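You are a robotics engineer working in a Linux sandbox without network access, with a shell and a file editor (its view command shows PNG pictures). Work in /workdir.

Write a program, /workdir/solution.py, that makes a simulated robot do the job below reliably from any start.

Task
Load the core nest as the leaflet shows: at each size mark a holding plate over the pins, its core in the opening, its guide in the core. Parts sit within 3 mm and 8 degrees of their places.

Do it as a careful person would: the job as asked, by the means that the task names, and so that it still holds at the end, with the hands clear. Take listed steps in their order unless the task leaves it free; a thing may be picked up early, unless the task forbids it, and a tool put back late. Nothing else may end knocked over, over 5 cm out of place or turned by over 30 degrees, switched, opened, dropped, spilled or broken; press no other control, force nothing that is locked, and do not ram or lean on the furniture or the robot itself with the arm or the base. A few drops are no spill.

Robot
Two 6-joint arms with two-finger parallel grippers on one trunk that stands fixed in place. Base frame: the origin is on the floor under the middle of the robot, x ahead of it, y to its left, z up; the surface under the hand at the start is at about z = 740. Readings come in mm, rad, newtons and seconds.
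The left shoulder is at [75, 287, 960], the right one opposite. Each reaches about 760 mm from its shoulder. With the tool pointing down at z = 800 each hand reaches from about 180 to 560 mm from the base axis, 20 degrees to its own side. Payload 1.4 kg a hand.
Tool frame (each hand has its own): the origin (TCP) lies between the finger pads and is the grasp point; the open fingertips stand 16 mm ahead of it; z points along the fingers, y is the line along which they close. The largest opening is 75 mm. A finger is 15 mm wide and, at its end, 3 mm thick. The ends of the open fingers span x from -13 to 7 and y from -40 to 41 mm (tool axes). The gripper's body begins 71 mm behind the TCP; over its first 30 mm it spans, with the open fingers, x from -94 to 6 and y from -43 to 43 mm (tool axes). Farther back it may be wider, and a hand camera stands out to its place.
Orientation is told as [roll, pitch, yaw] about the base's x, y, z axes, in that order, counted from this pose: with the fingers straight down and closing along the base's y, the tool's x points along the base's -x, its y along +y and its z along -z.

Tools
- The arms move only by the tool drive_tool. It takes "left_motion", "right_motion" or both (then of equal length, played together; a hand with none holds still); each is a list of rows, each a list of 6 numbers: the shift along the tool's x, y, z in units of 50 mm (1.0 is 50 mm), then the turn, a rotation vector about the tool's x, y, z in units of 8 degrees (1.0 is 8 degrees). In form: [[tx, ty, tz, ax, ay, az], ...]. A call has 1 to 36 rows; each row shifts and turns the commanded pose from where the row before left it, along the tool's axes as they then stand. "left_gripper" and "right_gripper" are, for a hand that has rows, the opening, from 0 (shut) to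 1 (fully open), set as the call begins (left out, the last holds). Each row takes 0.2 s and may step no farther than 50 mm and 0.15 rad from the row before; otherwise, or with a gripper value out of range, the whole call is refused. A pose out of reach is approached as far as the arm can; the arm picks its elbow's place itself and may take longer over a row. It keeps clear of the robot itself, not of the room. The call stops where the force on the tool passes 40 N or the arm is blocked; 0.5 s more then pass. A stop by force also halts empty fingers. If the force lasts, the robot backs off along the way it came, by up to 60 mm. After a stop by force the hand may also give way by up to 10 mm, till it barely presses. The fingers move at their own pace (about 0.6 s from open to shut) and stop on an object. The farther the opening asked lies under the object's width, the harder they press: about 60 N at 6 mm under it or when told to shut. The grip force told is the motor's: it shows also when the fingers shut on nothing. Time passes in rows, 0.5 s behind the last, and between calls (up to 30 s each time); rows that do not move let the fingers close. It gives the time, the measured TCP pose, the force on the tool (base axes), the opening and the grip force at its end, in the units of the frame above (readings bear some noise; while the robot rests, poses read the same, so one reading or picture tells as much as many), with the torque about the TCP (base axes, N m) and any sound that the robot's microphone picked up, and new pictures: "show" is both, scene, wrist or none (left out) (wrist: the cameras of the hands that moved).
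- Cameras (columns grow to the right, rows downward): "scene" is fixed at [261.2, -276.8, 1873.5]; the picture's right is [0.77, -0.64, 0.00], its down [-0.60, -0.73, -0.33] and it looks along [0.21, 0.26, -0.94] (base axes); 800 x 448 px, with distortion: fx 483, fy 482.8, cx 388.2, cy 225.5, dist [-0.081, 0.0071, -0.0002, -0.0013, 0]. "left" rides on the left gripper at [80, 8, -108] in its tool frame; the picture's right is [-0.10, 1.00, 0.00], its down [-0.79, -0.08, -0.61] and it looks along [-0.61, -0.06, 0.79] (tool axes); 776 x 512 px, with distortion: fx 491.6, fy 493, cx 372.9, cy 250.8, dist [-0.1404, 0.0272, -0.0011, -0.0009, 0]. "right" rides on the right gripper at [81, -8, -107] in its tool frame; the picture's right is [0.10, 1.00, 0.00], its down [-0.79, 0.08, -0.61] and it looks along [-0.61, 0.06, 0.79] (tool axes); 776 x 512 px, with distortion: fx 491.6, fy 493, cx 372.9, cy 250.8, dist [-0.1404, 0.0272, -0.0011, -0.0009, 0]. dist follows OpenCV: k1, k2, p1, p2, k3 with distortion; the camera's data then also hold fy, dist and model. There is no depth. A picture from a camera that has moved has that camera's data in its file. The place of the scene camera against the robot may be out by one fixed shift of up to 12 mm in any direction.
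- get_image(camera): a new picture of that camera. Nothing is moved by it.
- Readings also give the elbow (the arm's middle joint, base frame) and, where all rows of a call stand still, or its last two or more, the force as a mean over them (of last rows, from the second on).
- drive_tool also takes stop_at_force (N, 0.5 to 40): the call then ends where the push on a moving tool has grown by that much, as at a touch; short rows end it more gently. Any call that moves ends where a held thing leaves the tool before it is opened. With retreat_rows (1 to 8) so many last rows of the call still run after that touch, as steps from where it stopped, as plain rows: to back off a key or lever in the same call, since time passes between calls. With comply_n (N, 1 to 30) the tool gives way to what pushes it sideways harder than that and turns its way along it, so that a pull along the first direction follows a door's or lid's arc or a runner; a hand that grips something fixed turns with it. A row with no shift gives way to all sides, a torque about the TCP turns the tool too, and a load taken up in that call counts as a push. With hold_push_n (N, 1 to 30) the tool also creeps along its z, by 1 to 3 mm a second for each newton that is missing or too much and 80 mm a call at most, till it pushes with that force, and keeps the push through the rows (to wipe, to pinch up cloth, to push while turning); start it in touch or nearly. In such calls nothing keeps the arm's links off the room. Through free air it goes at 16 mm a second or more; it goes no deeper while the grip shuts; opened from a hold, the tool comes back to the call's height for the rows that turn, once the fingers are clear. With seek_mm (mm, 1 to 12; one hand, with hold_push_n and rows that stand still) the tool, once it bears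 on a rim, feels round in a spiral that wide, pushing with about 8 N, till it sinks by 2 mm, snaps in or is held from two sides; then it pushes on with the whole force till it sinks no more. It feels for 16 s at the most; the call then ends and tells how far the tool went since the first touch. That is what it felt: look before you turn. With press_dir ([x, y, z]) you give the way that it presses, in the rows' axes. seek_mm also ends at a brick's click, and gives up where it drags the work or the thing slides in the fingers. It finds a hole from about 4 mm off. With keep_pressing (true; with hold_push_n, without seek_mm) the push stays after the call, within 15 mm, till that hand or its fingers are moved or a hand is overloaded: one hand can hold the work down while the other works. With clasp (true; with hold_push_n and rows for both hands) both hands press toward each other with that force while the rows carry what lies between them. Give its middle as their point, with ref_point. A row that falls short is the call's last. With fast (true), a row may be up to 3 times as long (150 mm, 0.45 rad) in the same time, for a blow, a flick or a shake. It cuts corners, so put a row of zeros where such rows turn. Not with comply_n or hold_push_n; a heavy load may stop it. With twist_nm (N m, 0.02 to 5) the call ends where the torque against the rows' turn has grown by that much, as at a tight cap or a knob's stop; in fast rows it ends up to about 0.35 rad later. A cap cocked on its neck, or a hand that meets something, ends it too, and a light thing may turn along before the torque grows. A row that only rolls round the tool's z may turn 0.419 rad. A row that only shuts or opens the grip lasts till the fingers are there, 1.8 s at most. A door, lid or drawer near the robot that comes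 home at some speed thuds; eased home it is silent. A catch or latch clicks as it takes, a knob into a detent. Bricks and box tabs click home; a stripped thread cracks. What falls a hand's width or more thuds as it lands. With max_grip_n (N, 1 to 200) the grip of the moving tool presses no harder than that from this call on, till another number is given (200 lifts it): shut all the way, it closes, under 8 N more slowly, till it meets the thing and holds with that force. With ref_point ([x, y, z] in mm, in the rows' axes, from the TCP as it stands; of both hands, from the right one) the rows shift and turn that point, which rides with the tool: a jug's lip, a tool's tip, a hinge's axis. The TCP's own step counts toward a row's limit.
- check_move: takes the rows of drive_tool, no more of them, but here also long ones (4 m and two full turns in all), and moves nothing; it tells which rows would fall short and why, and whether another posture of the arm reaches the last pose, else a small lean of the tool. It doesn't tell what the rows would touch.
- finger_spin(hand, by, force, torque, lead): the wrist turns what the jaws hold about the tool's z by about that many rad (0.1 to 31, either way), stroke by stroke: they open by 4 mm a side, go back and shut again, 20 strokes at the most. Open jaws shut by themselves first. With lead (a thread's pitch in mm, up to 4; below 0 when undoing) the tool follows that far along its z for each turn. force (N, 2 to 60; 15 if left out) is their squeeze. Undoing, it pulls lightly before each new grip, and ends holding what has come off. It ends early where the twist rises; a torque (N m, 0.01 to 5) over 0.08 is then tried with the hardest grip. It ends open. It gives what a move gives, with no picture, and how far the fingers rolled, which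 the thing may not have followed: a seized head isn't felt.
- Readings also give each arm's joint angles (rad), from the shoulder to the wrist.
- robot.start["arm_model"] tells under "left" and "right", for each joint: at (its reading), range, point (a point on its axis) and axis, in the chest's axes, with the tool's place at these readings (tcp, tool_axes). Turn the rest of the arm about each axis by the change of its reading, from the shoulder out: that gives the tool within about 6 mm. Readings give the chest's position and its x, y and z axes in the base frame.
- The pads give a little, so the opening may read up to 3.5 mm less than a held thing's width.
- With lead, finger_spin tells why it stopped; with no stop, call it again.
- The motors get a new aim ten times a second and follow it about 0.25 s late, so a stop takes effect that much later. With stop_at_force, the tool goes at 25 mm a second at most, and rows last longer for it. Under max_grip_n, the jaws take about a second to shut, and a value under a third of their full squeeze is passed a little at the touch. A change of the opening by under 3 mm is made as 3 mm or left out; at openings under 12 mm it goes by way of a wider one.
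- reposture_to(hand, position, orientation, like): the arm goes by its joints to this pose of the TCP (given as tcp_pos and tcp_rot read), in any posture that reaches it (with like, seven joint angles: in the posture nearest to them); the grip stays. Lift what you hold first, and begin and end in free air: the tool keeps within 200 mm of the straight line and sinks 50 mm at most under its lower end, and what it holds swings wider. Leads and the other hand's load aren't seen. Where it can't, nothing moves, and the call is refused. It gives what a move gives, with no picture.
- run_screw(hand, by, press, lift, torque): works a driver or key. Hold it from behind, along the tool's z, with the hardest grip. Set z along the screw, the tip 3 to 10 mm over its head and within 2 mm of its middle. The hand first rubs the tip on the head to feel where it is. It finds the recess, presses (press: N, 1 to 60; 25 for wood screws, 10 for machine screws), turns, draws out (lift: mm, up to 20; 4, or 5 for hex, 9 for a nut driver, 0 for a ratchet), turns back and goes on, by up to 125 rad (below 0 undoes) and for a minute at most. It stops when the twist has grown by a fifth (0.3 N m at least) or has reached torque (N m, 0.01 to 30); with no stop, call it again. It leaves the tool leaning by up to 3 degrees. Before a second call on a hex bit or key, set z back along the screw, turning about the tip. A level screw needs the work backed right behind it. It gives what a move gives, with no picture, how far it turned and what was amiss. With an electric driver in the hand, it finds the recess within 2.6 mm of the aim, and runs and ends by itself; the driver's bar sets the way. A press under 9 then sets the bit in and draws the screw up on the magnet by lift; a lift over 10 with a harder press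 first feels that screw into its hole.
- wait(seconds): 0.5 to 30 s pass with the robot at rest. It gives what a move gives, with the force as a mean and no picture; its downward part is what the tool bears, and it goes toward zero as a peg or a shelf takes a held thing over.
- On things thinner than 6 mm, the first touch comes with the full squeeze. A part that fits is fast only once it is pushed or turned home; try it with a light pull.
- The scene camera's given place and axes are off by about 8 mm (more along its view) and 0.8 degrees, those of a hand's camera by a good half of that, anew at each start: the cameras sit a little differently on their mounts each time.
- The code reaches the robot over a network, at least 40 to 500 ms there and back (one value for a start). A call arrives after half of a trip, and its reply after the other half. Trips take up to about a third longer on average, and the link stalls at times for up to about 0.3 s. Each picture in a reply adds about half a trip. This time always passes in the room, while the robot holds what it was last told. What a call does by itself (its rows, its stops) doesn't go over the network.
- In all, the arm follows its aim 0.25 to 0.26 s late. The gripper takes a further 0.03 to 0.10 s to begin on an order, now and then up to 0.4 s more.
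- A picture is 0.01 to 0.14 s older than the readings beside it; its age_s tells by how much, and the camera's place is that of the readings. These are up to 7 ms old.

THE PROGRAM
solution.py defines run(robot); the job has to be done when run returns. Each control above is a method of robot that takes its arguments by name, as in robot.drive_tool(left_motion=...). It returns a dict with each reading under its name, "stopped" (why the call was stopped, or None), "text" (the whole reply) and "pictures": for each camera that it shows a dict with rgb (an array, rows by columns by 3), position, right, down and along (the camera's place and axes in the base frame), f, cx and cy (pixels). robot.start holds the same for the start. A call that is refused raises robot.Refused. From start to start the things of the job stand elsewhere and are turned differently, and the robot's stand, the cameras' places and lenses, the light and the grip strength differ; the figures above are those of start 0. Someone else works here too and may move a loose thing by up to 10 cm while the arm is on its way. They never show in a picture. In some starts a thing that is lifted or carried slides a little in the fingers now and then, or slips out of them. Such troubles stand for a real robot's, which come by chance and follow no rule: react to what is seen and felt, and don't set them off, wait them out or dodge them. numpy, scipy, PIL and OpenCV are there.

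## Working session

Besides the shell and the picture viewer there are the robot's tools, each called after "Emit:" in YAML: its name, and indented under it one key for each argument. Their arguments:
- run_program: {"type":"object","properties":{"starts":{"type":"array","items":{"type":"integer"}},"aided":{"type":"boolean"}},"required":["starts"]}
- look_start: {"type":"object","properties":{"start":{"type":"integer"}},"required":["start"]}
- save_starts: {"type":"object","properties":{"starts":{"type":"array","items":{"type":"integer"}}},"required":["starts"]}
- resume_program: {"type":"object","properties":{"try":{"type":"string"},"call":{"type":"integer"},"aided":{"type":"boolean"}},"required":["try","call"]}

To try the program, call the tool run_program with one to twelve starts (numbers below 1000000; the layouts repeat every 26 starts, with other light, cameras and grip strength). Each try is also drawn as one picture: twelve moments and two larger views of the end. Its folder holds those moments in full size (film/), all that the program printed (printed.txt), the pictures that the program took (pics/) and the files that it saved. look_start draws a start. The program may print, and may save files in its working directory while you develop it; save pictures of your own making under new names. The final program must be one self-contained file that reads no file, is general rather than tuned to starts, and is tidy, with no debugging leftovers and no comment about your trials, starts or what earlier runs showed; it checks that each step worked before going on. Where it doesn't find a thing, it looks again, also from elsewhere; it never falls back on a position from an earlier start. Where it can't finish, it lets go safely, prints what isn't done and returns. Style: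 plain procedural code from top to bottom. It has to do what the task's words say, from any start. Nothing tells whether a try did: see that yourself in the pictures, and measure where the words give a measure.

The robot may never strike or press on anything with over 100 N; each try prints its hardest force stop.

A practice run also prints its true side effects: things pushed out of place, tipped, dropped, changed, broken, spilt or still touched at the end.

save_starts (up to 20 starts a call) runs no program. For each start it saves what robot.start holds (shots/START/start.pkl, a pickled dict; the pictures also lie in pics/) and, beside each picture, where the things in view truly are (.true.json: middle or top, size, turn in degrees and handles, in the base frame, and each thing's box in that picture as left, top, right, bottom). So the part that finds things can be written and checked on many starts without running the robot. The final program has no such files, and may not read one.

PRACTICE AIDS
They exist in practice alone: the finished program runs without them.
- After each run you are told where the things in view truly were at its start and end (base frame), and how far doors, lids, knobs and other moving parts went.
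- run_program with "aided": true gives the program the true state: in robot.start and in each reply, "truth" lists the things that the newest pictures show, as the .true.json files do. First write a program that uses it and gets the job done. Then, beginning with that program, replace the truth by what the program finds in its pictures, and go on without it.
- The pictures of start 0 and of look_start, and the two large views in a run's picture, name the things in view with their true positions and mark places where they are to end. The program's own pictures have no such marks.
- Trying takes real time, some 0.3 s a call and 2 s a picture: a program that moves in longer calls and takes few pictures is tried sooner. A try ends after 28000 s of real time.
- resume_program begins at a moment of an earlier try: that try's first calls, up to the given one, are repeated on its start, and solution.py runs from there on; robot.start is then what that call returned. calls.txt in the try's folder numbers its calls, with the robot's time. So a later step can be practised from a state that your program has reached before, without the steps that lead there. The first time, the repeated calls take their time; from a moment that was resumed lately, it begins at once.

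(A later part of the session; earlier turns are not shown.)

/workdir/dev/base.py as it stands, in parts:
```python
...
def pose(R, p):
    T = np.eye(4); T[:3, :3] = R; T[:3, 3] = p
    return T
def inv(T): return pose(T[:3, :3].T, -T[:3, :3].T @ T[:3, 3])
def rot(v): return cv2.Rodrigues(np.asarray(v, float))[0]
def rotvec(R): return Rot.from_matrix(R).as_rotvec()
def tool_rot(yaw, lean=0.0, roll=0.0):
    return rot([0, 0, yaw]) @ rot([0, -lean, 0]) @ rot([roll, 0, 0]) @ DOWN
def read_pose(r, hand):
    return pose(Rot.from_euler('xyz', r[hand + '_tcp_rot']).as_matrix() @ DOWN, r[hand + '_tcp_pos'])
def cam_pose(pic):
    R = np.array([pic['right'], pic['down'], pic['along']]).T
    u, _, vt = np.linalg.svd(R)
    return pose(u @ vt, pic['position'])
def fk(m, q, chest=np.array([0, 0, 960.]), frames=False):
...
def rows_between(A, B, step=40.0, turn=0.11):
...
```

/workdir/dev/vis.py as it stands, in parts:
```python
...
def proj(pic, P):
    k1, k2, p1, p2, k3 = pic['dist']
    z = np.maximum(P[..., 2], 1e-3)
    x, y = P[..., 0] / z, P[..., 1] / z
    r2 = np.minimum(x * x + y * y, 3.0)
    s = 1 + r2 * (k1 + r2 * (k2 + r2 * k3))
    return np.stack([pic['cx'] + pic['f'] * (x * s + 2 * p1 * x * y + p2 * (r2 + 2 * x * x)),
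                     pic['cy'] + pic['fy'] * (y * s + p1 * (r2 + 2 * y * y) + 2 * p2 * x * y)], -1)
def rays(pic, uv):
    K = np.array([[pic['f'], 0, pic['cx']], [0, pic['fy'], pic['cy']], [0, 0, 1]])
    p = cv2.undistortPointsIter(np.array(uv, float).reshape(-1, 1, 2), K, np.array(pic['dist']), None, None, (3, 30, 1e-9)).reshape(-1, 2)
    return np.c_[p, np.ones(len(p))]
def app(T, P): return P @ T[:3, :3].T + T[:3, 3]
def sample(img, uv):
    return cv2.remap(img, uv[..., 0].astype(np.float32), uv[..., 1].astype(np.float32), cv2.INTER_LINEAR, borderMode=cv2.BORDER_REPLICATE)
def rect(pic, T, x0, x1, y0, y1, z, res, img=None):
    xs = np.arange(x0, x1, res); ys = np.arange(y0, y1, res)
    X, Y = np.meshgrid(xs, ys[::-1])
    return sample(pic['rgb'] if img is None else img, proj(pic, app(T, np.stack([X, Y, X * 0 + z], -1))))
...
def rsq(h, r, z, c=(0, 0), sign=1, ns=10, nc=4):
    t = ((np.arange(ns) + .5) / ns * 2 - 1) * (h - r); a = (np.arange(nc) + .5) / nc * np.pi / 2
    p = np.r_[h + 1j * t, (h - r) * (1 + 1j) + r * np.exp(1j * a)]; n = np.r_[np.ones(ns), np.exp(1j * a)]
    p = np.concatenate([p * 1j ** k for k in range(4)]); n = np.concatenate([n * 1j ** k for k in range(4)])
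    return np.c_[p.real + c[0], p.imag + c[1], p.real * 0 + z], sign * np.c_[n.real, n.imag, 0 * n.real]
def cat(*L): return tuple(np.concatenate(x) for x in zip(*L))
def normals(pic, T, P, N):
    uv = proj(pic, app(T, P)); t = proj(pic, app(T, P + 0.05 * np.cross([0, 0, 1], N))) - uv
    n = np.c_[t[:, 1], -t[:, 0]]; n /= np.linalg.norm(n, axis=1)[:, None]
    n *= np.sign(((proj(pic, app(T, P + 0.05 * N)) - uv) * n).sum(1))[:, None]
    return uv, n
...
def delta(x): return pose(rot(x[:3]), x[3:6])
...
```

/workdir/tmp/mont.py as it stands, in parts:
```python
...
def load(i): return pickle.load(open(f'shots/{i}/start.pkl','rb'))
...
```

View /workdir/tmp/a.png

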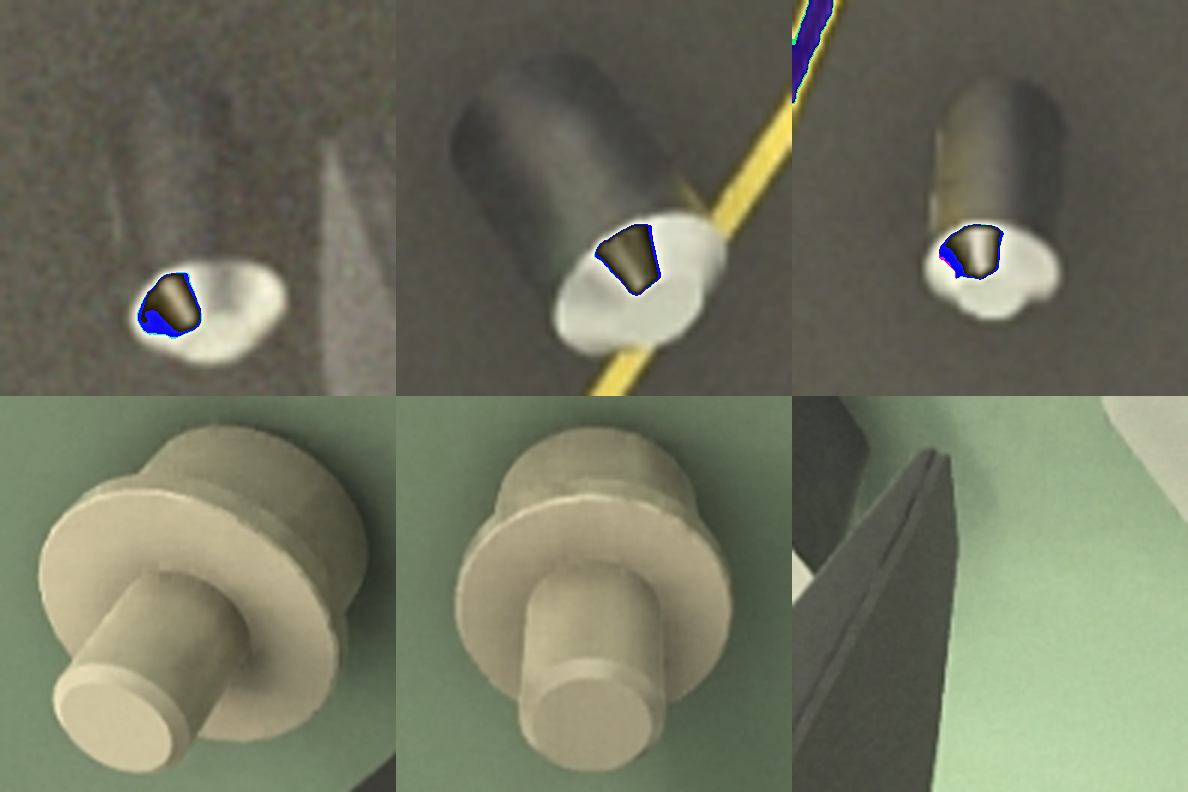

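```bash
cd /workdir; cat > tmp/g3.py <<'E'
import sys; sys.path.insert(0,'dev')
from vis import *
log=pickle.load(open('runs/004_start2/e1.pkl','rb'))
def yel(pic):
    f=pic['rgb'].astype(np.float32); return cv2.GaussianBlur(f[...,0]+f[...,1]-2*f[...,2],(0,0),1.0)
def lum(pic): return cv2.GaussianBlur(pic['rgb'][...,0].astype(np.float32),(0,0),0.7)
def ridge(img,uv,n,R):
    s=np.arange(-R,R+.01,.5); pr=sample(img,uv[:,None]+s[None,:,None]*n[:,None]); k=pr.argmax(1); i=np.arange(len(k))
    b=pr[i,k]; w=np.clip(pr-(b[:,None]+pr.min(1)[:,None])/2,0,None)*(np.abs(s[None]-s[k][:,None])<6)
    return (w*s).sum(1)/(w.sum(1)+1e-6), b-pr.min(1)
def nest(s): return cat(rsq(s[0],s[3],0,(-s[4],0)),rsq(s[1],s[3],0,(0,0)),rsq(s[2],s[3],0,(s[5],0)))
V=[]
for k,h,dp,dw in [(4,'left',[2.2,0.3,4.7],[2.0,-.35,1.75]),(5,'left',[2.2,0.3,4.7],[2.0,-.35,1.75]),(6,'left',[2.2,0.3,4.7],[2.0,-.35,1.75]),(7,'left',[2.2,0.3,4.7],[2.0,-.35,1.75]),(8,'left',[2.2,0.3,4.7],[2.0,-.35,1.75]),(15,'right',[-3,8.7,-8.4],[.4,-3.5,-4.1]),(16,'right',[-3,8.7,-8.4],[.4,-3.5,-4.1])]:
    pic=log[k][2]['pictures'][h]; C=cam_pose(pic); C=pose(rot(np.radians(dw))@C[:3,:3],C[:3,3]+dp)
    T=inv(C)@pose(rot([0,0,-np.pi/2]),[504,-78,780]); V.append([pic,T,C,k])
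s=np.array([21,25,29,8,126,126.])
for it,R in enumerate((25,20,12,8,8,8,8)):
    obs=[]
    for pic,T,C,k in V:
        P,N=nest(s); uv,n=normals(pic,T,P,N); d,b=ridge(yel(pic),uv,n,R)
        ok=(b>50)&(uv[:,0]>5)&(uv[:,0]<770)&(uv[:,1]>5)&(uv[:,1]<506); obs.append((uv+d[:,None]*n,n,ok))
    def f(x):
        ss=s+x[:6]*(it>2)*np.array([1,1,1,1,0,1]); P=nest(ss)[0]
        return np.concatenate([((proj(v[0],app(v[1]@delta(x[6+6*i:12+6*i]),P))-o[0])*o[1]).sum(1)[o[2]] for i,(v,o) in enumerate(zip(V,obs))]+[1e-3*x])
    o=least_squares(f,np.zeros(6+6*len(V)),loss='cauchy',f_scale=R/10)
    s=s+o.x[:6]*(it>2)
    for i,v in enumerate(V): v[1]=v[1]@delta(o.x[6+6*i:12+6*i])
print(s,np.median(np.abs(o.fun)))
for v,ob in zip(V,obs):
    W=v[2]@v[1]; print(v[3],ob[2].sum(),W[:3,3],np.degrees(rotvec(W[:3,:3]@rot([0,0,np.pi/2]))))
pickle.dump(V,open('tmp/V.pkl','wb'))
# pin tips: triangulate bright blobs
for px in (-168,-84,-42,42,84,168):
    O=[];D=[]
    for pic,T,C,k in V:
        u=proj(pic,app(T,np.array([[px,0,17.]])))[0]
        if not(20<u[0]<756 and 20<u[1]<490): continue
        x0,y0=int(u[0])-16,int(u[1])-16; w=pic['rgb'][y0:y0+33,x0:x0+33,2].astype(float)
        m=w>np.median(w)+28
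        if m.sum()<60 or m[0].any() or m[-1].any() or m[:,0].any() or m[:,-1].any(): continue
        yy,xx=np.nonzero(m); r=rays(pic,[[xx.mean()+x0,yy.mean()+y0]])[0]; Ti=inv(T); O.append(Ti[:3,3]); d=Ti[:3,:3]@r; D.append(d/np.linalg.norm(d))
    if len(O)<2: continue
    A=[np.eye(3)-np.outer(d,d) for d in D]; p=np.linalg.solve(sum(A),sum(a@o for a,o in zip(A,O))); print(px,len(O),p,np.array([np.linalg.norm(a@(p-o)) for a,o in zip(A,O)]))
v=V[5]; a=rect(v[0],v[1],-220,220,-80,80,0,0.4)
v=V[5]; b=rect(v[0],v[1]@pose(rot([np.pi/2,0,0]),[0,-60,0]),-220,220,-50,10,0,0.4)
v=V[0]; c=rect(v[0],v[1]@pose(rot([np.pi/2,0,0]),[0,-60,0]),-220,220,-50,10,0,0.4)
M=np.vstack([a,b,c]).copy()
for x in range(50,1100,50): cv2.line(M,(x,390),(x,400),(255,255,0))
cv2.imwrite('tmp/a.png',M[...,::-1])
E
python3 tmp/g3.py
```

```text
[ 20.37  24.36  28.35   7.79 126.   125.81] 0.03184861610589618
4 116 [501.38 -77.02 780.14] [ 0.02  0.41 -0.32]
5 102 [501.99 -78.03 781.03] [ 0.28  0.15 -0.59]
6 104 [501.73 -75.15 780.18] [ 0.29  0.48 -0.46]
7 102 [503.41 -74.24 781.31] [ 0.22  0.39 -0.32]
8 91 [504.57 -74.07 780.97] [ 0.25  0.21 -0.1 ]
15 138 [508.53 -78.94 783.48] [-0.19  0.2   0.11]
16 152 [507.4  -82.34 780.36] [-0.97 -0.06 -0.04]
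-168 2 [-168.27    0.06   12.2 ] [0.06 0.06]
-84 4 [-84.08   0.12  13.21] [0.72 1.6  0.74 0.22]
42 5 [42.26 -0.32 13.25] [0.11 0.28 0.19 0.27 0.21]
84 3 [83.81 -0.26 13.09] [0.35 0.28 0.07]
```

View /workdir/tmp/a.png

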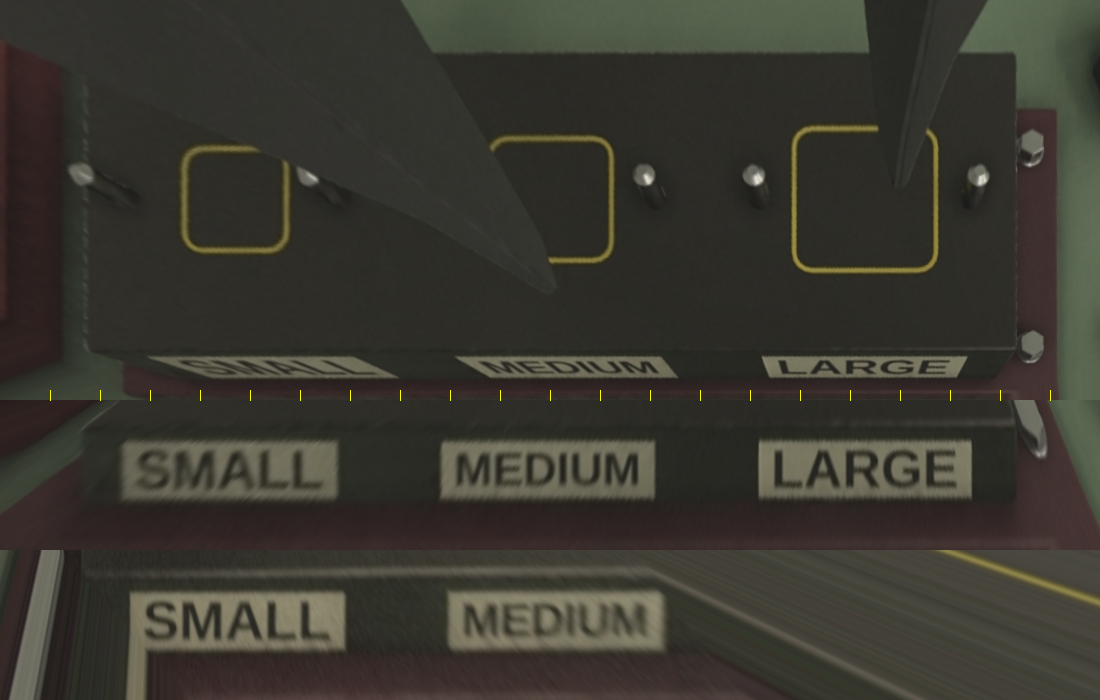

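```bash
cd /workdir; cat >> dev/base.py <<'E'
JI = [0, 1, 3, 4, 5, 6]
def ik(m, T, q0, iters=40):
    q = np.array(q0, float); lo, hi = np.array(m['range']).T
    for _ in range(iters):
        F, fr = fk(m, q, frames=True)
        e = np.r_[T[:3, 3] - F[:3, 3], 200 * rotvec(T[:3, :3] @ F[:3, :3].T)]
        if np.linalg.norm(e) < 0.01: break
        J = np.array([np.r_[np.cross(a, F[:3, 3] - p), 200 * a] for p, a in fr]).T
        dq = np.linalg.solve(J.T @ J + 25 * np.eye(6), J.T @ e)
        q[JI] += dq * min(1, 0.4 / np.abs(dq).max()); q = np.clip(q, lo, hi)
    return q, np.linalg.norm(e)
E
cat > dev/e2.py <<'E'
def run(robot):
    r = robot.start; M = r['arm_model']
    cmd = {h: read_pose(r, h) for h in ('left', 'right')}
    log = []
    def go(h, T, grip=None, show='none', tag='', still=0):
        rows = rows_between(cmd[h], T) + [[0.0]*6]*still
        kw = {h + '_motion': rows, 'show': show}
        if grip is not None: kw[h + '_gripper'] = grip
        r = robot.drive_tool(**kw)
        cmd[h] = T
        log.append((tag, h, T, r))
        return r
    d = np.radians
    rng = np.random.default_rng(0)
    for h, base in (('left', [440, 100, 860]), ('right', [540, -100, 860])):
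        T0 = pose(tool_rot(0, 0 if h == 'left' else d(25)), base)
        go(h, T0, tag='x')
        for ax in range(3):
            for v in [2, 4, 6, 8, 10, 12, 14, 16, 14, 12, 10, 8, 6, 4, 2, 0, -2, -4, 0]:
                T = T0.copy(); T[ax, 3] += v
                go(h, T, tag='step')
        for k in range(30):
            go(h, T0 @ pose(rot(rng.normal(0, .02, 3)), rng.normal(0, 8, 3)), tag='rand')
            if k % 10 == 0:
                log.append(('wait', h, cmd[h], robot.wait(seconds=1)))
        go(h, pose(tool_rot(0, 0), [300, 300 if h == 'left' else -350, 950]), tag='x')
        for g in (1, .75, .5, .25, 0, 1):
            go(h, cmd[h], grip=g, show='wrist', tag='finger', still=3)
    pickle.dump((robot.start, log), open('e2.pkl', 'wb'))
E
cat dev/base.py dev/e2.py > solution.py
```

```text
(no output)
```

Emit:
run_program:
  starts: [2]

```text
start 2: the program ran to its end; ended at 222 s after 196 calls; force stops 0; side effects: none; picture: runs/005_start2/film.png
truly, at the start (base frame, mm): small bore holding plate middle [464.0, 233.0, 773.0], turned -78.0 degrees; small square core middle [554.0, -562.0, 753.0], turned 66.0 degrees; small bore guide middle [327.0, -427.0, 762.0], turned 15.0 degrees; medium bore holding plate middle [464.0, 367.0, 773.0], turned -110.0 degrees; medium square core middle [584.0, -340.0, 753.0], turned -68.0 degrees; medium bore guide middle [454.0, -346.0, 762.0], turned -162.0 degrees; large bore holding plate middle [571.0, 310.0, 773.0], turned -67.0 degrees; large square core middle [596.0, -445.0, 753.0], turned 102.0 degrees; large bore guide middle [455.0, -444.0, 762.0], turned -123.0 degrees; coil keeper middle [505.0, -715.0, 749.0], turned -90.0 degrees
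truly, at the end (base frame, mm): small bore holding plate middle [464.0, 233.0, 773.0], turned -78.0 degrees; small square core middle [554.0, -562.0, 753.0], turned 66.0 degrees; small bore guide middle [327.0, -427.0, 762.0], turned 15.0 degrees; medium bore holding plate middle [464.0, 367.0, 773.0], turned -110.0 degrees; medium square core middle [584.0, -340.0, 753.0], turned -68.0 degrees; medium bore guide middle [454.0, -346.0, 762.0], turned -162.0 degrees; large bore holding plate middle [571.0, 310.0, 773.0], turned -67.0 degrees; large square core middle [596.0, -445.0, 753.0], turned 102.0 degrees; large bore guide middle [455.0, -444.0, 762.0], turned -123.0 degrees
```

```bash
cd /workdir; cat > tmp/f1.py <<'E'
import sys; sys.path.insert(0,'dev')
from vis import *
st,log=pickle.load(open('runs/005_start2/e2.pkl','rb'))
M=st['arm_model']
for hand in ('left',):
    prev=None;i=0
    for tag,h,T,r in log:
        if h!=hand or tag=='finger': continue
        q=r[h+'_joint angles']; P=read_pose(r,h); qm,_=ik(M[h],P,q); qc,_=ik(M[h],T,q)
        if prev is not None and (i<39 or 58<i<75):
            print(tag,T[:3,3].round(0),(P[:3,3]-T[:3,3]).round(1),'dqc',(1e3*(qc-prev[0]))[JI].round(0).astype(int),'dq',(1e3*(qm-prev[1]))[JI].round(0).astype(int),'e',(1e3*(qc-qm))[JI].round(1))
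        prev=qc,qm;i+=1
    print('fk err',fk(M[h],q)[:3,3]-P[:3,3])
E
python3 tmp/f1.py | sed 's/  */ /g'
```

```text
step [442. 100. 860.] [-1.4 0.3 5.2] dqc [ -2 9 -16 7 0 -2] dq [ -3 15 -26 11 -2 -2] e [ 1.8 18.4 -11.7 -0.2 6.9 0.8]
step [444. 100. 860.] [-2.1 -0.4 5.5] dqc [ -2 9 -17 7 0 -2] dq [ 1 8 -16 9 2 0] e [ -0.9 19.2 -12.1 -1.4 5.1 -0.9]
step [446. 100. 860.] [-2.1 -1. 4. ] dqc [ -2 9 -17 8 0 -2] dq [ -1 10 -13 1 -2 0] e [ -1.3 18.3 -16.6 4.8 6.9 -2.3]
step [448. 100. 860.] [-1.9 -1.7 4.5] dqc [ -2 10 -17 8 0 -2] dq [ -1 12 -23 11 0 -1] e [ -2.4 16.2 -11. 1.3 6.9 -3.4]
step [450. 100. 860.] [-2. -1.8 4.4] dqc [ -2 10 -18 8 0 -2] dq [ -1 11 -19 9 2 -2] e [-3.4 15.4 -9.9 0.2 5.1 -3.4]
step [452. 100. 860.] [-1.6 -1.4 4.6] dqc [ -2 10 -18 8 0 -2] dq [ -3 11 -20 10 0 -3] e [-2.3 14.5 -7.7 -1.2 5.1 -2.3]
step [454. 100. 860.] [-2.4 -1.8 3.7] dqc [ -2 10 -19 8 0 -2] dq [ 0 9 -12 4 0 0] e [ -3.6 16.1 -14.4 3.1 5.5 -3.6]
step [456. 100. 860.] [-1.7 -2.3 4.4] dqc [ -2 10 -19 9 0 -2] dq [ -1 13 -28 13 0 0] e [-4. 13.1 -6.1 -1.4 5.1 -5. ]
step [454. 100. 860.] [-0.4 -2.2 3.3] dqc [ 2 -10 19 -9 0 2] dq [ 0 -2 8 -5 0 -1] e [-2.6 4.7 4.8 -4.8 5.5 -2.6]
step [452. 100. 860.] [-1.7 -1.3 -1.7] dqc [ 2 -10 19 -8 0 2] dq [ 1 0 22 -10 0 1] e [-2. -5.3 1.2 -3.3 5.6 -2. ]
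step [450. 100. 860.] [-0.8 0. -4.3] dqc [ 2 -10 18 -8 0 2] dq [-2 0 11 -6 0 -1] e [ 1.4 -15.3 8.2 -5.7 5.9 0.5]
step [448. 100. 860.] [-1.9 0.2 -6.1] dqc [ 2 -10 18 -8 0 2] dq [ 3 -6 19 -7 2 0] e [ 0. -18.9 6.7 -6.7 4.3 2.1]
step [446. 100. 860.] [-1. 0.4 -5.5] dqc [ 2 -10 17 -8 0 2] dq [ 0 -10 15 -8 -1 0] e [ 1.6 -18.9 9.4 -6.7 5.3 3.6]
step [444. 100. 860.] [-0.9 0.4 -6. ] dqc [ 2 -9 17 -8 0 2] dq [ 2 -9 18 -9 0 1] e [ 1.6 -19.8 8.7 -5.3 5.3 4.6]
step [442. 100. 860.] [ 0.4 0.4 -5.3] dqc [ 2 -9 17 -7 0 2] dq [ 1 -4 4 0 0 1] e [ 2.7 -25.2 21.4 -12.4 5.3 5.8]
step [440. 100. 860.] [-0.5 1. -5.4] dqc [ 2 -9 16 -7 0 2] dq [ 1 -15 27 -12 0 2] e [ 3.2 -19.6 10.6 -7.3 5.4 5.3]
step [438. 100. 860.] [-0.7 1.7 -4.3] dqc [ 2 -9 16 -7 0 2] dq [ 1 -12 18 -5 0 1] e [ 4.4 -16.4 9. -8.9 5.4 6.5]
step [436. 100. 860.] [-1.3 1.2 -4.4] dqc [ 2 -9 16 -7 0 2] dq [ 3 -10 19 -9 0 2] e [ 2.8 -14.8 5.8 -7.2 5.4 5.9]
step [440. 100. 860.] [-3.7 0.7 -2.2] dqc [ -4 18 -32 14 0 -4] dq [ -1 2 -13 7 -1 0] e [ -0.1 0.8 -12.9 -0.6 5.9 2. ]
step [440. 102. 860.] [-2.5 0.2 -2.1] dqc [-4 -4 8 -3 0 -4] dq [-4 0 0 -1 1 0] e [ 0.1 -2.9 -5.3 -2.6 5.1 -1.9]
step [440. 104. 860.] [-2.4 -2.1 -2.3] dqc [-4 -4 7 -3 0 -4] dq [ 1 0 0 -1 0 -1] e [-4.6 -7.4 2.1 -4.6 4.7 -4.6]
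step [440. 106. 860.] [-4.1 -2.4 -4.5] dqc [-4 -4 7 -3 0 -4] dq [-2 -1 11 -4 -1 -2] e [ -6.3 -10.8 -2.1 -4.3 5.8 -6.3]
step [440. 108. 860.] [-3.3 -3.4 -4.6] dqc [-4 -4 7 -3 0 -4] dq [-2 -1 1 -2 1 -2] e [ -7.9 -14.2 4. -5.2 4.9 -7.8]
step [440. 110. 860.] [-2.9 -2.7 -5. ] dqc [-4 -4 7 -3 0 -4] dq [-6 -1 4 -1 -1 -4] e [ -5.7 -16.8 6.6 -7. 5.7 -7.6]
step [440. 112. 860.] [-2.7 -2.7 -5.3] dqc [-4 -4 7 -3 0 -4] dq [-4 -3 6 -3 0 -4] e [ -5.5 -17.8 7.2 -6.6 5.6 -7.5]
step [440. 114. 860.] [-2.5 -1.7 -4.5] dqc [-4 -4 7 -3 0 -4] dq [-6 -8 10 -4 1 -6] e [ -3.7 -13.9 3.8 -5.3 4.7 -5.6]
step [440. 116. 860.] [-2.5 -1.5 -4.9] dqc [-4 -4 7 -3 0 -4] dq [-5 -2 5 -2 -1 -5] e [ -3. -16. 5.4 -6.7 5.4 -5. ]
step [440. 114. 860.] [-2.7 0. -4.7] dqc [ 4 4 -7 3 0 4] dq [ 1 0 -1 1 0 1] e [ -0.2 -12.1 -0.7 -4.5 5.4 -2.2]
step [440. 112. 860.] [-2.2 0.5 -3.5] dqc [ 4 4 -7 3 0 4] dq [ 3 -1 -4 1 0 -1] e [ 0.9 -7.4 -3.3 -2. 5.6 2.9]
step [440. 110. 860.] [-1.7 1.4 -2.9] dqc [ 4 4 -7 3 0 4] dq [ 2 0 -2 -1 2 2] e [ 2.5 -3. -8. 1.9 4. 4.6]
step [440. 108. 860.] [-1.9 2. -2.3] dqc [ 4 4 -7 3 0 4] dq [ 2 0 -3 2 -2 2] e [ 4.2 0.5 -11.9 3.1 5.9 6.2]
step [440. 106. 860.] [-1. 1.1 -0.1] dqc [ 4 4 -7 3 0 4] dq [ 5 1 -11 4 1 5] e [ 3. 3.9 -8. 2.1 5.3 5. ]
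step [440. 104. 860.] [0.5 1. 2.5] dqc [ 4 4 -7 3 0 4] dq [ 3 -1 -10 2 1 3] e [ 3.9 9.2 -5.7 3.1 4.7 5.9]
step [440. 102. 860.] [0. 1.5 2.5] dqc [ 4 4 -7 3 0 4] dq [ 3 1 -1 1 0 3] e [ 4.4 12.5 -11.7 5.7 4.7 6.4]
step [440. 100. 860.] [0.8 1.5 2.7] dqc [ 4 4 -8 3 0 4] dq [ 3 7 -13 5 -2 3] e [ 5.8 10.1 -6.7 4. 6.5 7.7]
step [440. 98. 860.] [0.4 1.1 3.9] dqc [ 4 4 -8 3 0 4] dq [ 6 4 -11 9 2 4] e [ 3.8 10.7 -3. -1.2 4.7 7.8]
step [440. 96. 860.] [0.8 1.5 4.1] dqc [ 4 4 -8 3 0 4] dq [ 3 5 -10 5 0 5] e [ 5.1 10.1 -1.1 -2.4 4.6 7.1]
step [440. 100. 860.] [-0.3 -0.8 1.5] dqc [-8 -9 16 -7 0 -8] dq [-3 0 11 -6 -2 -1] e [ 0.4 1.5 3. -3.7 6.3 0.4]
wait [439. 96. 857.] [1.5 0.7 3. ] dqc [0 0 0 0 0 0] dq [ 1 -2 2 -2 1 1] e [ 3.1 5.5 3.2 -1.9 -0.4 -2.7]
rand [450. 95. 860.] [-2. -2.5 3.4] dqc [ -21 62 -119 66 -31 5] dq [ -9 48 -96 53 -26 3] e [ -9. 19.7 -20.1 11.4 -5.1 -0.2]
rand [446. 96. 863.] [0.5 1.1 1.4] dqc [ 28 -11 6 17 75 39] dq [ 15 2 -10 25 67 36] e [ 3.5 5.8 -4.6 2.8 2.9 3.4]
rand [429. 95. 857.] [-1.9 3.6 -5.5] dqc [ -2 -72 155 -85 -60 -25] dq [ -2 -59 163 -86 -52 -19] e [ 4.2 -6.8 -12.3 3.3 -4.6 -2.1]
rand [447. 96. 858.] [-0.6 -1.4 7.3] dqc [ -21 51 -100 27 -1 -9] dq [ -13 23 -104 31 -2 -5] e [-4.4 21.6 -7.8 0.2 -3.5 -5.5]
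rand [436. 102. 857.] [-3.3 2.5 -7.5] dqc [ 14 -50 93 -32 37 3] dq [ 6 -14 94 -32 29 -1] e [ 4.1 -14.1 -9.1 -0.3 4.9 -1.7]
rand [428. 90. 848.] [-1.7 1.6 -4.3] dqc [ 29 0 37 -39 -7 10] dq [ 33 0 23 -31 0 8] e [ 0.5 -13.9 4.8 -8.3 -2.4 0.8]
rand [443. 112. 844.] [-1.1 1.5 2.5] dqc [-72 21 -19 -1 -44 -62] dq [-72 0 -12 -2 -41 -63] e [ 0.1 6.7 -2.1 -7.4 -5.3 1.6]
rand [450. 100. 855.] [0.8 2.4 3.2] dqc [ 12 57 -143 92 -13 10] dq [ 10 52 -138 83 -10 10] e [ 2.5 11.6 -6.8 1.5 -8.4 2. ]
rand [434. 91. 865.] [-2.3 -0.1 -5.9] dqc [ 54 -46 38 17 63 53] dq [ 58 -21 34 18 50 51] e [ -1.2 -12.9 -3.3 1. 5. 4.5]
rand [444. 103. 862.] [-2.3 -2.4 -4.4] dqc [-30 -24 51 -63 -2 -57] dq [-25 -27 49 -64 2 -46] e [-6.4 -9.8 -1.5 1.5 1. -6.3]
wait [444. 103. 862.] [-2.6 -2. -4.8] dqc [0 0 0 0 0 0] dq [0 1 0 2 1 2] e [ -6.1 -10.9 -1.4 -0.1 -0.1 -8.1]
rand [458. 100. 855.] [ 0.4 -1.8 5.6] dqc [ -29 114 -169 84 -57 -7] dq [ -32 89 -168 84 -55 -9] e [-3.5 14.4 -2.3 0.6 -1.8 -6.6]
rand [451. 95. 853.] [-1.7 2.7 -7.4] dqc [ 28 -62 114 -84 26 4] dq [ 19 -24 104 -73 20 -2] e [ 5.6 -23.1 8.4 -10.4 4.3 0.2]
rand [445. 97. 869.] [ 0.5 -0.3 3.3] dqc [ -4 31 -112 136 -4 29] dq [ 2 -3 -98 121 0 28] e [-0.2 11.2 -5.7 4.3 -0.2 0.8]
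rand [430. 94. 846.] [-0.8 1.6 -5. ] dqc [ 33 -69 210 -154 35 26] dq [ 30 -37 191 -138 31 18] e [ 3.3 -20.8 13.6 -12. 4.1 9.1]
fk err [ 0.34 -602.73 0.24]
```

```bash
cd /workdir; cat > tmp/f2.py <<'E'
import sys; sys.path.insert(0,'dev')
from vis import *
st,log=pickle.load(open('runs/005_start2/e2.pkl','rb'))
M=st['arm_model']
for hand in ('left','right'):
    E=[];TA=[];DQ=[];fe=[];prev=None;PE=[];JJ=[]
    for tag,h,T,r in log:
        if h!=hand or tag=='finger': continue
        q=r[h+'_joint angles']; P=read_pose(r,h); qm,_=ik(M[h],P,q); qc,_=ik(M[h],T,q)
        F,fr=fk(M[h],qm,frames=True); J=np.array([np.r_[np.cross(a,F[:3,3]-p)/1000,a] for p,a in fr]).T
        if prev is not None and tag!='x':
            E.append((qc-qm)[JI]); TA.append(-J.T@np.r_[r[h+'_wrist_force'],r[h+'_torque']]); DQ.append((qm-prev)[JI]); fe.append((qm-np.array(q))[JI]); JJ.append(J)
        prev=qm
    E=np.array(E);TA=np.array(TA);DQ=np.array(DQ);JJ=np.array(JJ)
    print(hand,'q read noise mrad',1e3*np.mean(fe,0),1e3*np.std(fe,0))
    for j in range(6):
        k=np.polyfit(E[:,j],TA[:,j],1); mv=np.abs(DQ[:,j])>[.003,.008,.01,.006,.003,.003][j]
        s=np.sign(DQ[mv,j]); b=np.polyfit(s,E[mv,j],1)
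        print(j,'kp',k.round(2),'res',np.std(TA[:,j]-np.polyval(k,E[:,j])).round(2),'band',(1e3*b).round(1),'sd',(1e3*np.std(E[mv,j]-np.polyval(b,s))).round(1),mv.sum())
ims=[r['pictures'][h]['rgb'][150:,:,::-1] for tag,h,T,r in log if tag=='finger' and h=='right']
print([r[h+'_width'] for tag,h,T,r in log if tag=='finger'])
cv2.imwrite('tmp/a.png',np.clip(np.vstack([np.hstack(ims[0:2]),np.hstack([ims[3],ims[4]])])*1.7,0,255).astype(np.uint8))
E
python3 tmp/f2.py
```

```text
left q read noise mrad [-0.08  0.03  0.28 -0.29 -0.34  0.07] [0.72 1.06 1.57 1.33 0.75 0.82]
0 kp [20.98  0.02] res 0.25 band [ 3.7 -0.9] sd 2.7 39
1 kp [-28.95  -0.07] res 0.48 band [15.6  0.8] sd 5.1 33
2 kp [61.78  0.12] res 1.18 band [ 5.5 -1.5] sd 6.9 51
3 kp [-68.01  -0.05] res 1.04 band [ 3.1 -2.6] sd 4.4 51
4 kp [-1.43  0.01] res 0.1 band [ 3.9 -0.6] sd 1.9 25
5 kp [ 5.9  -0.01] res 0.1 band [ 4.7 -0.2] sd 2.9 34
right q read noise mrad [-0.02  0.24 -0.6   0.2   0.04 -0.04] [0.64 1.03 1.6  1.36 0.92 0.86]
0 kp [24.2   0.07] res 0.29 band [ 3.5 -1.5] sd 2.2 36
1 kp [-25.73  -0.28] res 0.59 band [16.  -2.1] sd 6.6 32
2 kp [59.09 -0.09] res 1.13 band [ 6.8 -0.5] sd 10.5 49
3 kp [-59.4   -0.11] res 0.95 band [ 5.3 -0.4] sd 6.4 48
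4 kp [-3.4  -0.01] res 0.1 band [4.9 0. ] sd 2.1 28
5 kp [2.65 0.02] res 0.08 band [ 5.2 -1.5] sd 2.8 31
[75.0, 55.9, 38.1, 19.0, 0.0, 75.0, 75.0, 55.9, 38.1, 19.0, 0.0, 74.5]
```

View /workdir/tmp/a.png

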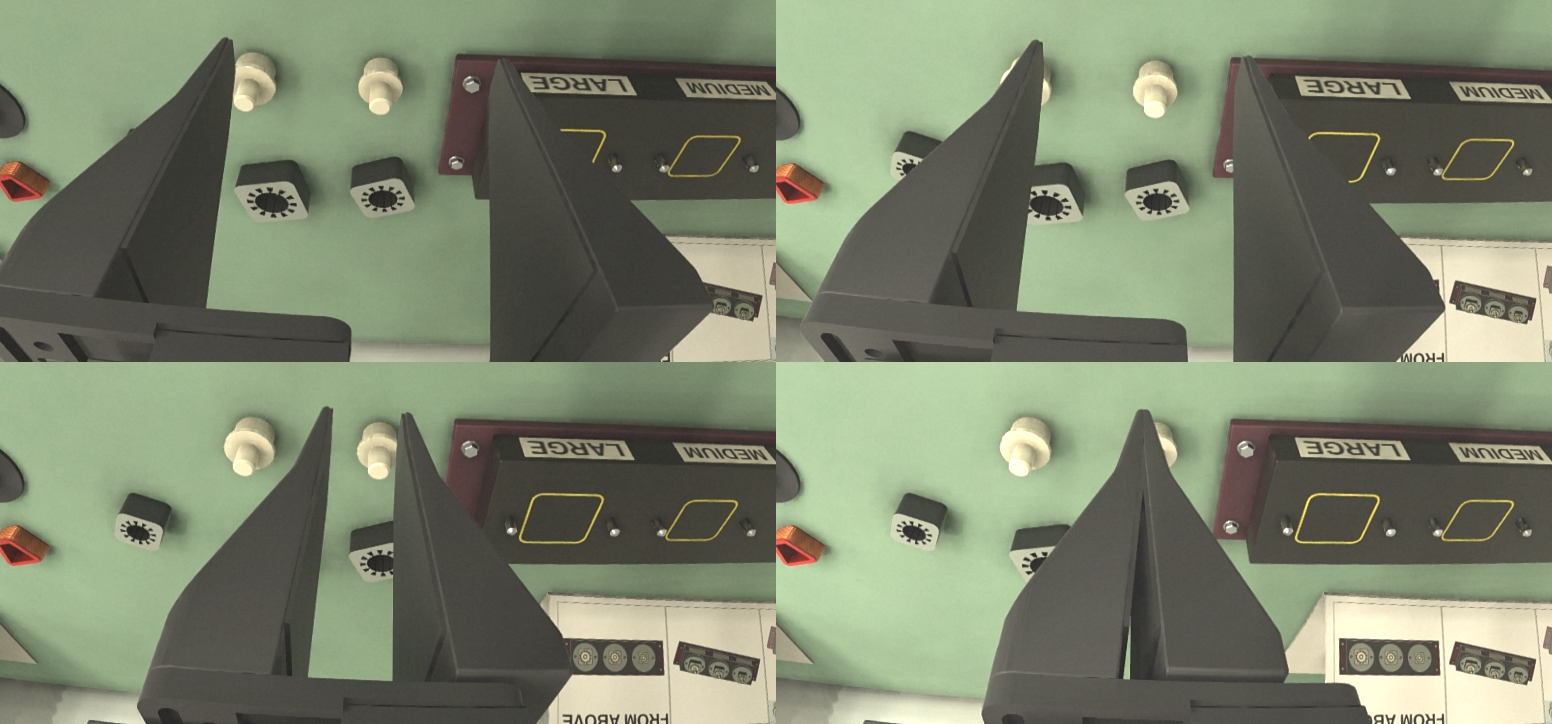

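```bash
cd /workdir; cat > tmp/h1.py <<'E'
import sys; sys.path.insert(0,'dev')
from vis import *
st,log=pickle.load(open('runs/005_start2/e2.pkl','rb'))
for i in (0,1,2,3,4,5,30):
    s=pickle.load(open(f'shots/{i}/start.pkl','rb'))
    for h in ('left','right'):
        p=s['pictures'][h]; X=inv(read_pose(s,h))@cam_pose(p)
        print(i,h,X[:3,3],X[:3,0],X[:3,2],p['f'],p['cx'],p['cy'],p['dist'][:2],p['rgb'].shape)
ims=[r['pictures'][h]['rgb'][:,:,::-1] for tag,h,T,r in log if tag=='finger' and h=='left']
def crop(im,x,y,w,h,s): return np.clip(cv2.resize(im[y:y+h,x:x+w],None,fx=s,fy=s,interpolation=cv2.INTER_CUBIC)*2.0,0,255).astype(np.uint8)
cv2.imwrite('tmp/a.png',np.hstack([crop(ims[0],160,160,100,150,4),crop(ims[0],460,160,100,150,4),crop(ims[4],300,160,100,150,4)]))
E
python3 tmp/h1.py
```

```text
0 left [  80.22    7.16 -106.89] [-0.1  1.  -0. ] [-0.61 -0.06  0.79] 491.6 372.9 250.8 [-0.14  0.03] (512, 776, 3)
0 right [  80.26   -7.46 -106.81] [0.1 1.  0. ] [-0.61  0.06  0.79] 491.6 372.9 250.8 [-0.14  0.03] (512, 776, 3)
1 left [  79.39    8.24 -106.94] [-0.1  1.   0. ] [-0.61 -0.06  0.79] 491.6 372.9 250.8 [-0.14  0.03] (512, 776, 3)
1 right [  80.26   -7.54 -107.47] [0.1 1.  0. ] [-0.61  0.06  0.79] 491.6 372.9 250.8 [-0.14  0.03] (512, 776, 3)
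2 left [  80.31    8.27 -107.14] [-0.1  1.  -0. ] [-0.61 -0.06  0.79] 491.6 372.9 250.8 [-0.14  0.03] (512, 776, 3)
2 right [  79.35   -8.88 -107.87] [ 0.1  1.  -0. ] [-0.61  0.06  0.79] 491.6 372.9 250.8 [-0.14  0.03] (512, 776, 3)
3 left [  79.37    8.54 -106.66] [-0.1  1.   0. ] [-0.61 -0.06  0.79] 491.6 372.9 250.8 [-0.14  0.03] (512, 776, 3)
3 right [  79.17   -7.99 -105.69] [ 0.1  1.  -0. ] [-0.61  0.06  0.79] 491.6 372.9 250.8 [-0.14  0.03] (512, 776, 3)
4 left [  80.24    8.4  -106.73] [-0.1  1.  -0. ] [-0.61 -0.06  0.79] 491.6 372.9 250.8 [-0.14  0.03] (512, 776, 3)
4 right [  80.04   -8.4  -107.8 ] [0.1 1.  0. ] [-0.61  0.06  0.79] 491.6 372.9 250.8 [-0.14  0.03] (512, 776, 3)
5 left [  80.13    7.59 -106.98] [-0.1  1.  -0. ] [-0.61 -0.06  0.79] 491.6 372.9 250.8 [-0.14  0.03] (512, 776, 3)
5 right [  79.37   -7.69 -107.52] [ 0.1  1.  -0. ] [-0.61  0.06  0.79] 491.6 372.9 250.8 [-0.14  0.03] (512, 776, 3)
30 left [  80.59    8.14 -106.81] [-0.1  1.  -0. ] [-0.61 -0.06  0.79] 491.6 372.9 250.8 [-0.14  0.03] (512, 776, 3)
30 right [  79.34   -8.23 -107.47] [0.1 1.  0. ] [-0.61  0.06  0.79] 491.6 372.9 250.8 [-0.14  0.03] (512, 776, 3)
```

View /workdir/tmp/a.png

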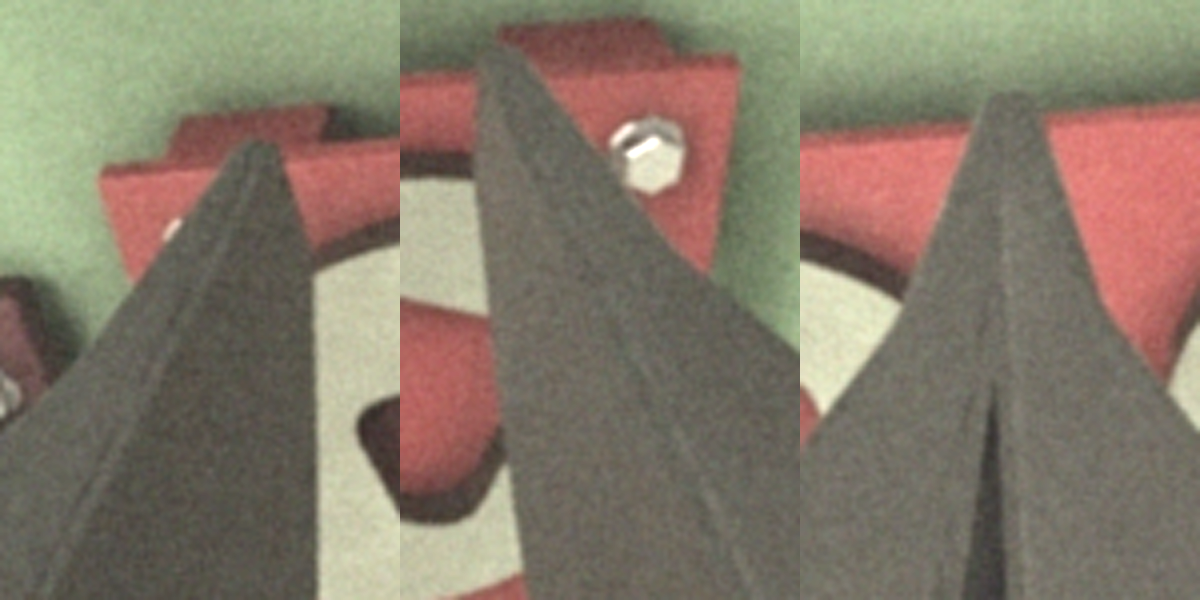

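```bash
cd /workdir; cat > dev/e3.py <<'E'
def run(robot):
    r = robot.start; M = r['arm_model']
    cmd = {h: read_pose(r, h) for h in ('left', 'right')}
    Q = {h: r[h + '_joint angles'] for h in cmd}
    log = []
    def go(h, T, grip=None, show='none', tag='', still=0):
        rows = rows_between(cmd[h], T) + [[0.0]*6]*still
        kw = {h + '_motion': rows, 'show': show}
        if grip is not None: kw[h + '_gripper'] = grip
        r = robot.drive_tool(**kw)
        if r['stopped']: print(tag, r['stopped'])
        cmd[h] = T; Q[h] = r[h + '_joint angles']
        log.append((tag, h, T, r))
        return r
    d = np.radians
    rng = np.random.default_rng(1)
    home = {'left': pose(tool_rot(0, 0), [300, 330, 950]), 'right': pose(tool_rot(0, 0), [300, -350, 950])}
    for h in home: go(h, home[h], tag='x', show='wrist')
    if r['left_tcp_pos'][0] == 295.6:
        go('left', pose(tool_rot(0, 0), [380, 60, 850]), tag='x')
        go('right', pose(tool_rot(d(90), d(35)), [390, -130, 900]), tag='side', show='wrist')
        go('left', pose(tool_rot(d(-60), 0), [380, 60, 850]), tag='x')
        go('right', pose(tool_rot(d(90), d(35)), [390, -130, 900]), tag='side', show='wrist')
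        go('left', pose(tool_rot(d(0), 0), [380, 60, 850]), tag='x')
        go('right', pose(tool_rot(d(90), d(45)), [390, -130, 920]), tag='side', show='wrist')
        for h in ('right', 'left'): go(h, home[h], tag='x')
    for h, sg in (('left', 1), ('right', -1)):
        n = 0
        while n < 16:
            yaw = d(rng.uniform(-25, 75)) * -sg; lean = d(rng.uniform(0, 35))
            R = tool_rot(yaw, lean); aim = np.array([500, rng.uniform(-130, 110), 780])
            p = aim - R @ np.array([-0.55, 0, 0.83]) * rng.uniform(65, 190) - [0, 0, 0]
            T = pose(R, p)
            if p[2] < 840 or (T @ [80, 0, -108, 1])[2] < 850: continue
            q, e = ik(M[h], T, M[h]['at'])
            if e > 0.1 or q[3] < 0.5 or abs(q[6]) > 1.9 or abs(q[4]) > 1.45: continue
            go(h, T, tag='view', show='wrist'); n += 1
        T0 = pose(tool_rot(0, d(10)), [470, 0 + 60 * sg, 830])
        go(h, T0, tag='step', show='wrist')
        for k in range(10):
            go(h, T0 @ pose(rot(rng.normal(0, .005, 3)), rng.normal(0, 3, 3)), tag='step', show='wrist')
        go(h, home[h], tag='x')
    pickle.dump((robot.start, log), open('e3.pkl', 'wb'))
E
cat dev/base.py dev/e3.py > solution.py
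```

```text
(no output)
```

Emit:
run_program:
  starts: [2,3,5]

```text
start 2: the program ran to its end; ended at 130 s after 66 calls; force stops 0; side effects: none; picture: runs/006_start2/film.png
truly, at the start (base frame, mm): small bore holding plate middle [464.0, 233.0, 773.0], turned -78.0 degrees; small square core middle [554.0, -562.0, 753.0], turned 66.0 degrees; small bore guide middle [327.0, -427.0, 762.0], turned 15.0 degrees; medium bore holding plate middle [464.0, 367.0, 773.0], turned -110.0 degrees; medium square core middle [584.0, -340.0, 753.0], turned -68.0 degrees; medium bore guide middle [454.0, -346.0, 762.0], turned -162.0 degrees; large bore holding plate middle [571.0, 310.0, 773.0], turned -67.0 degrees; large square core middle [596.0, -445.0, 753.0], turned 102.0 degrees; large bore guide middle [455.0, -444.0, 762.0], turned -123.0 degrees; coil keeper middle [505.0, -715.0, 749.0], turned -90.0 degrees
truly, at the end (base frame, mm): small bore holding plate middle [464.0, 233.0, 773.0], turned -78.0 degrees; small square core middle [554.0, -562.0, 753.0], turned 66.0 degrees; small bore guide middle [327.0, -427.0, 762.0], turned 15.0 degrees; medium bore holding plate middle [464.0, 367.0, 773.0], turned -110.0 degrees; medium square core middle [584.0, -340.0, 753.0], turned -68.0 degrees; medium bore guide middle [454.0, -346.0, 762.0], turned -162.0 degrees; large bore holding plate middle [571.0, 310.0, 773.0], turned -67.0 degrees; large square core middle [596.0, -445.0, 753.0], turned 102.0 degrees; large bore guide middle [455.0, -444.0, 762.0], turned -123.0 degrees

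start 3: the program ran to its end; ended at 99 s after 58 calls; force stops 0; side effects: none; picture: runs/006_start3/film.png
truly, at the start (base frame, mm): small bore holding plate middle [464.0, 283.0, 773.0], turned -78.0 degrees; small square core middle [624.0, -467.0, 753.0], turned -140.0 degrees; small bore guide middle [499.0, -491.0, 762.0], turned -46.0 degrees; medium bore holding plate middle [495.0, 426.0, 773.0], turned -129.0 degrees; medium square core middle [563.0, -306.0, 753.0], turned -157.0 degrees; medium bore guide middle [411.0, -314.0, 762.0], turned -117.0 degrees; large bore holding plate middle [583.0, 372.0, 773.0], turned -66.0 degrees; large square core middle [684.0, -389.0, 753.0], turned -8.0 degrees; large bore guide middle [545.0, -417.0, 762.0], turned 61.0 degrees; coil keeper middle [505.0, -665.0, 749.0], turned -90.0 degrees
truly, at the end (base frame, mm): small bore holding plate middle [464.0, 283.0, 773.0], turned -78.0 degrees; small square core middle [624.0, -467.0, 753.0], turned -140.0 degrees; small bore guide middle [499.0, -491.0, 762.0], turned -46.0 degrees; medium bore holding plate middle [495.0, 426.0, 773.0], turned -129.0 degrees; medium square core middle [563.0, -306.0, 753.0], turned -157.0 degrees; medium bore guide middle [411.0, -314.0, 762.0], turned -117.0 degrees; large bore holding plate middle [583.0, 372.0, 773.0], turned -66.0 degrees; large square core middle [684.0, -389.0, 753.0], turned -8.0 degrees; large bore guide middle [545.0, -417.0, 762.0], turned 61.0 degrees; coil keeper middle [505.0, -665.0, 749.0], turned -90.0 degrees

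start 5: the program ran to its end; ended at 112 s after 58 calls; force stops 0; side effects: none; picture: runs/006_start5/film.png
truly, at the start (base frame, mm): small bore holding plate middle [464.0, 283.0, 773.0], turned -78.0 degrees; small square core middle [417.0, -545.0, 753.0], turned 69.0 degrees; small bore guide middle [530.0, -315.0, 762.0], turned -97.0 degrees; medium bore holding plate middle [502.0, 434.0, 773.0], turned -131.0 degrees; medium square core middle [643.0, -312.0, 753.0], turned 39.0 degrees; medium bore guide middle [301.0, -183.0, 762.0], turned -60.0 degrees; large bore holding plate middle [571.0, 337.0, 773.0], turned -68.0 degrees; large square core middle [553.0, -430.0, 753.0], turned -97.0 degrees; large bore guide middle [436.0, -318.0, 762.0], turned 39.0 degrees; coil keeper middle [505.0, -665.0, 749.0], turned -90.0 degrees; blue coil middle [505.0, -765.0, 750.0], turned 16.0 degrees
truly, at the end (base frame, mm): small bore holding plate middle [464.0, 283.0, 773.0], turned -78.0 degrees; small square core middle [417.0, -545.0, 753.0], turned 69.0 degrees; small bore guide middle [530.0, -315.0, 762.0], turned -97.0 degrees; medium bore holding plate middle [502.0, 434.0, 773.0], turned -131.0 degrees; medium square core middle [643.0, -312.0, 753.0], turned 39.0 degrees; medium bore guide middle [301.0, -183.0, 762.0], turned -60.0 degrees; large bore holding plate middle [571.0, 337.0, 773.0], turned -68.0 degrees; large square core middle [553.0, -430.0, 753.0], turned -97.0 degrees; large bore guide middle [436.0, -318.0, 762.0], turned 39.0 degrees; coil keeper middle [505.0, -665.0, 749.0], turned -90.0 degrees
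```

```bash
cd /workdir; cat > tmp/s1.py <<'E'
import sys; sys.path.insert(0,'dev')
from vis import *
st,log=pickle.load(open('runs/006_start2/e3.pkl','rb'))
ims=[r['pictures'][h]['rgb'][::-1,::-1,::-1] for tag,h,T,r in log if tag=='side']
cv2.imwrite('tmp/a.png',np.clip(np.hstack(ims[0:2])*1.5,0,255).astype(np.uint8))
E
python3 tmp/s1.py; cat runs/006_start*/printed.txt
```

```text
(no output)
```

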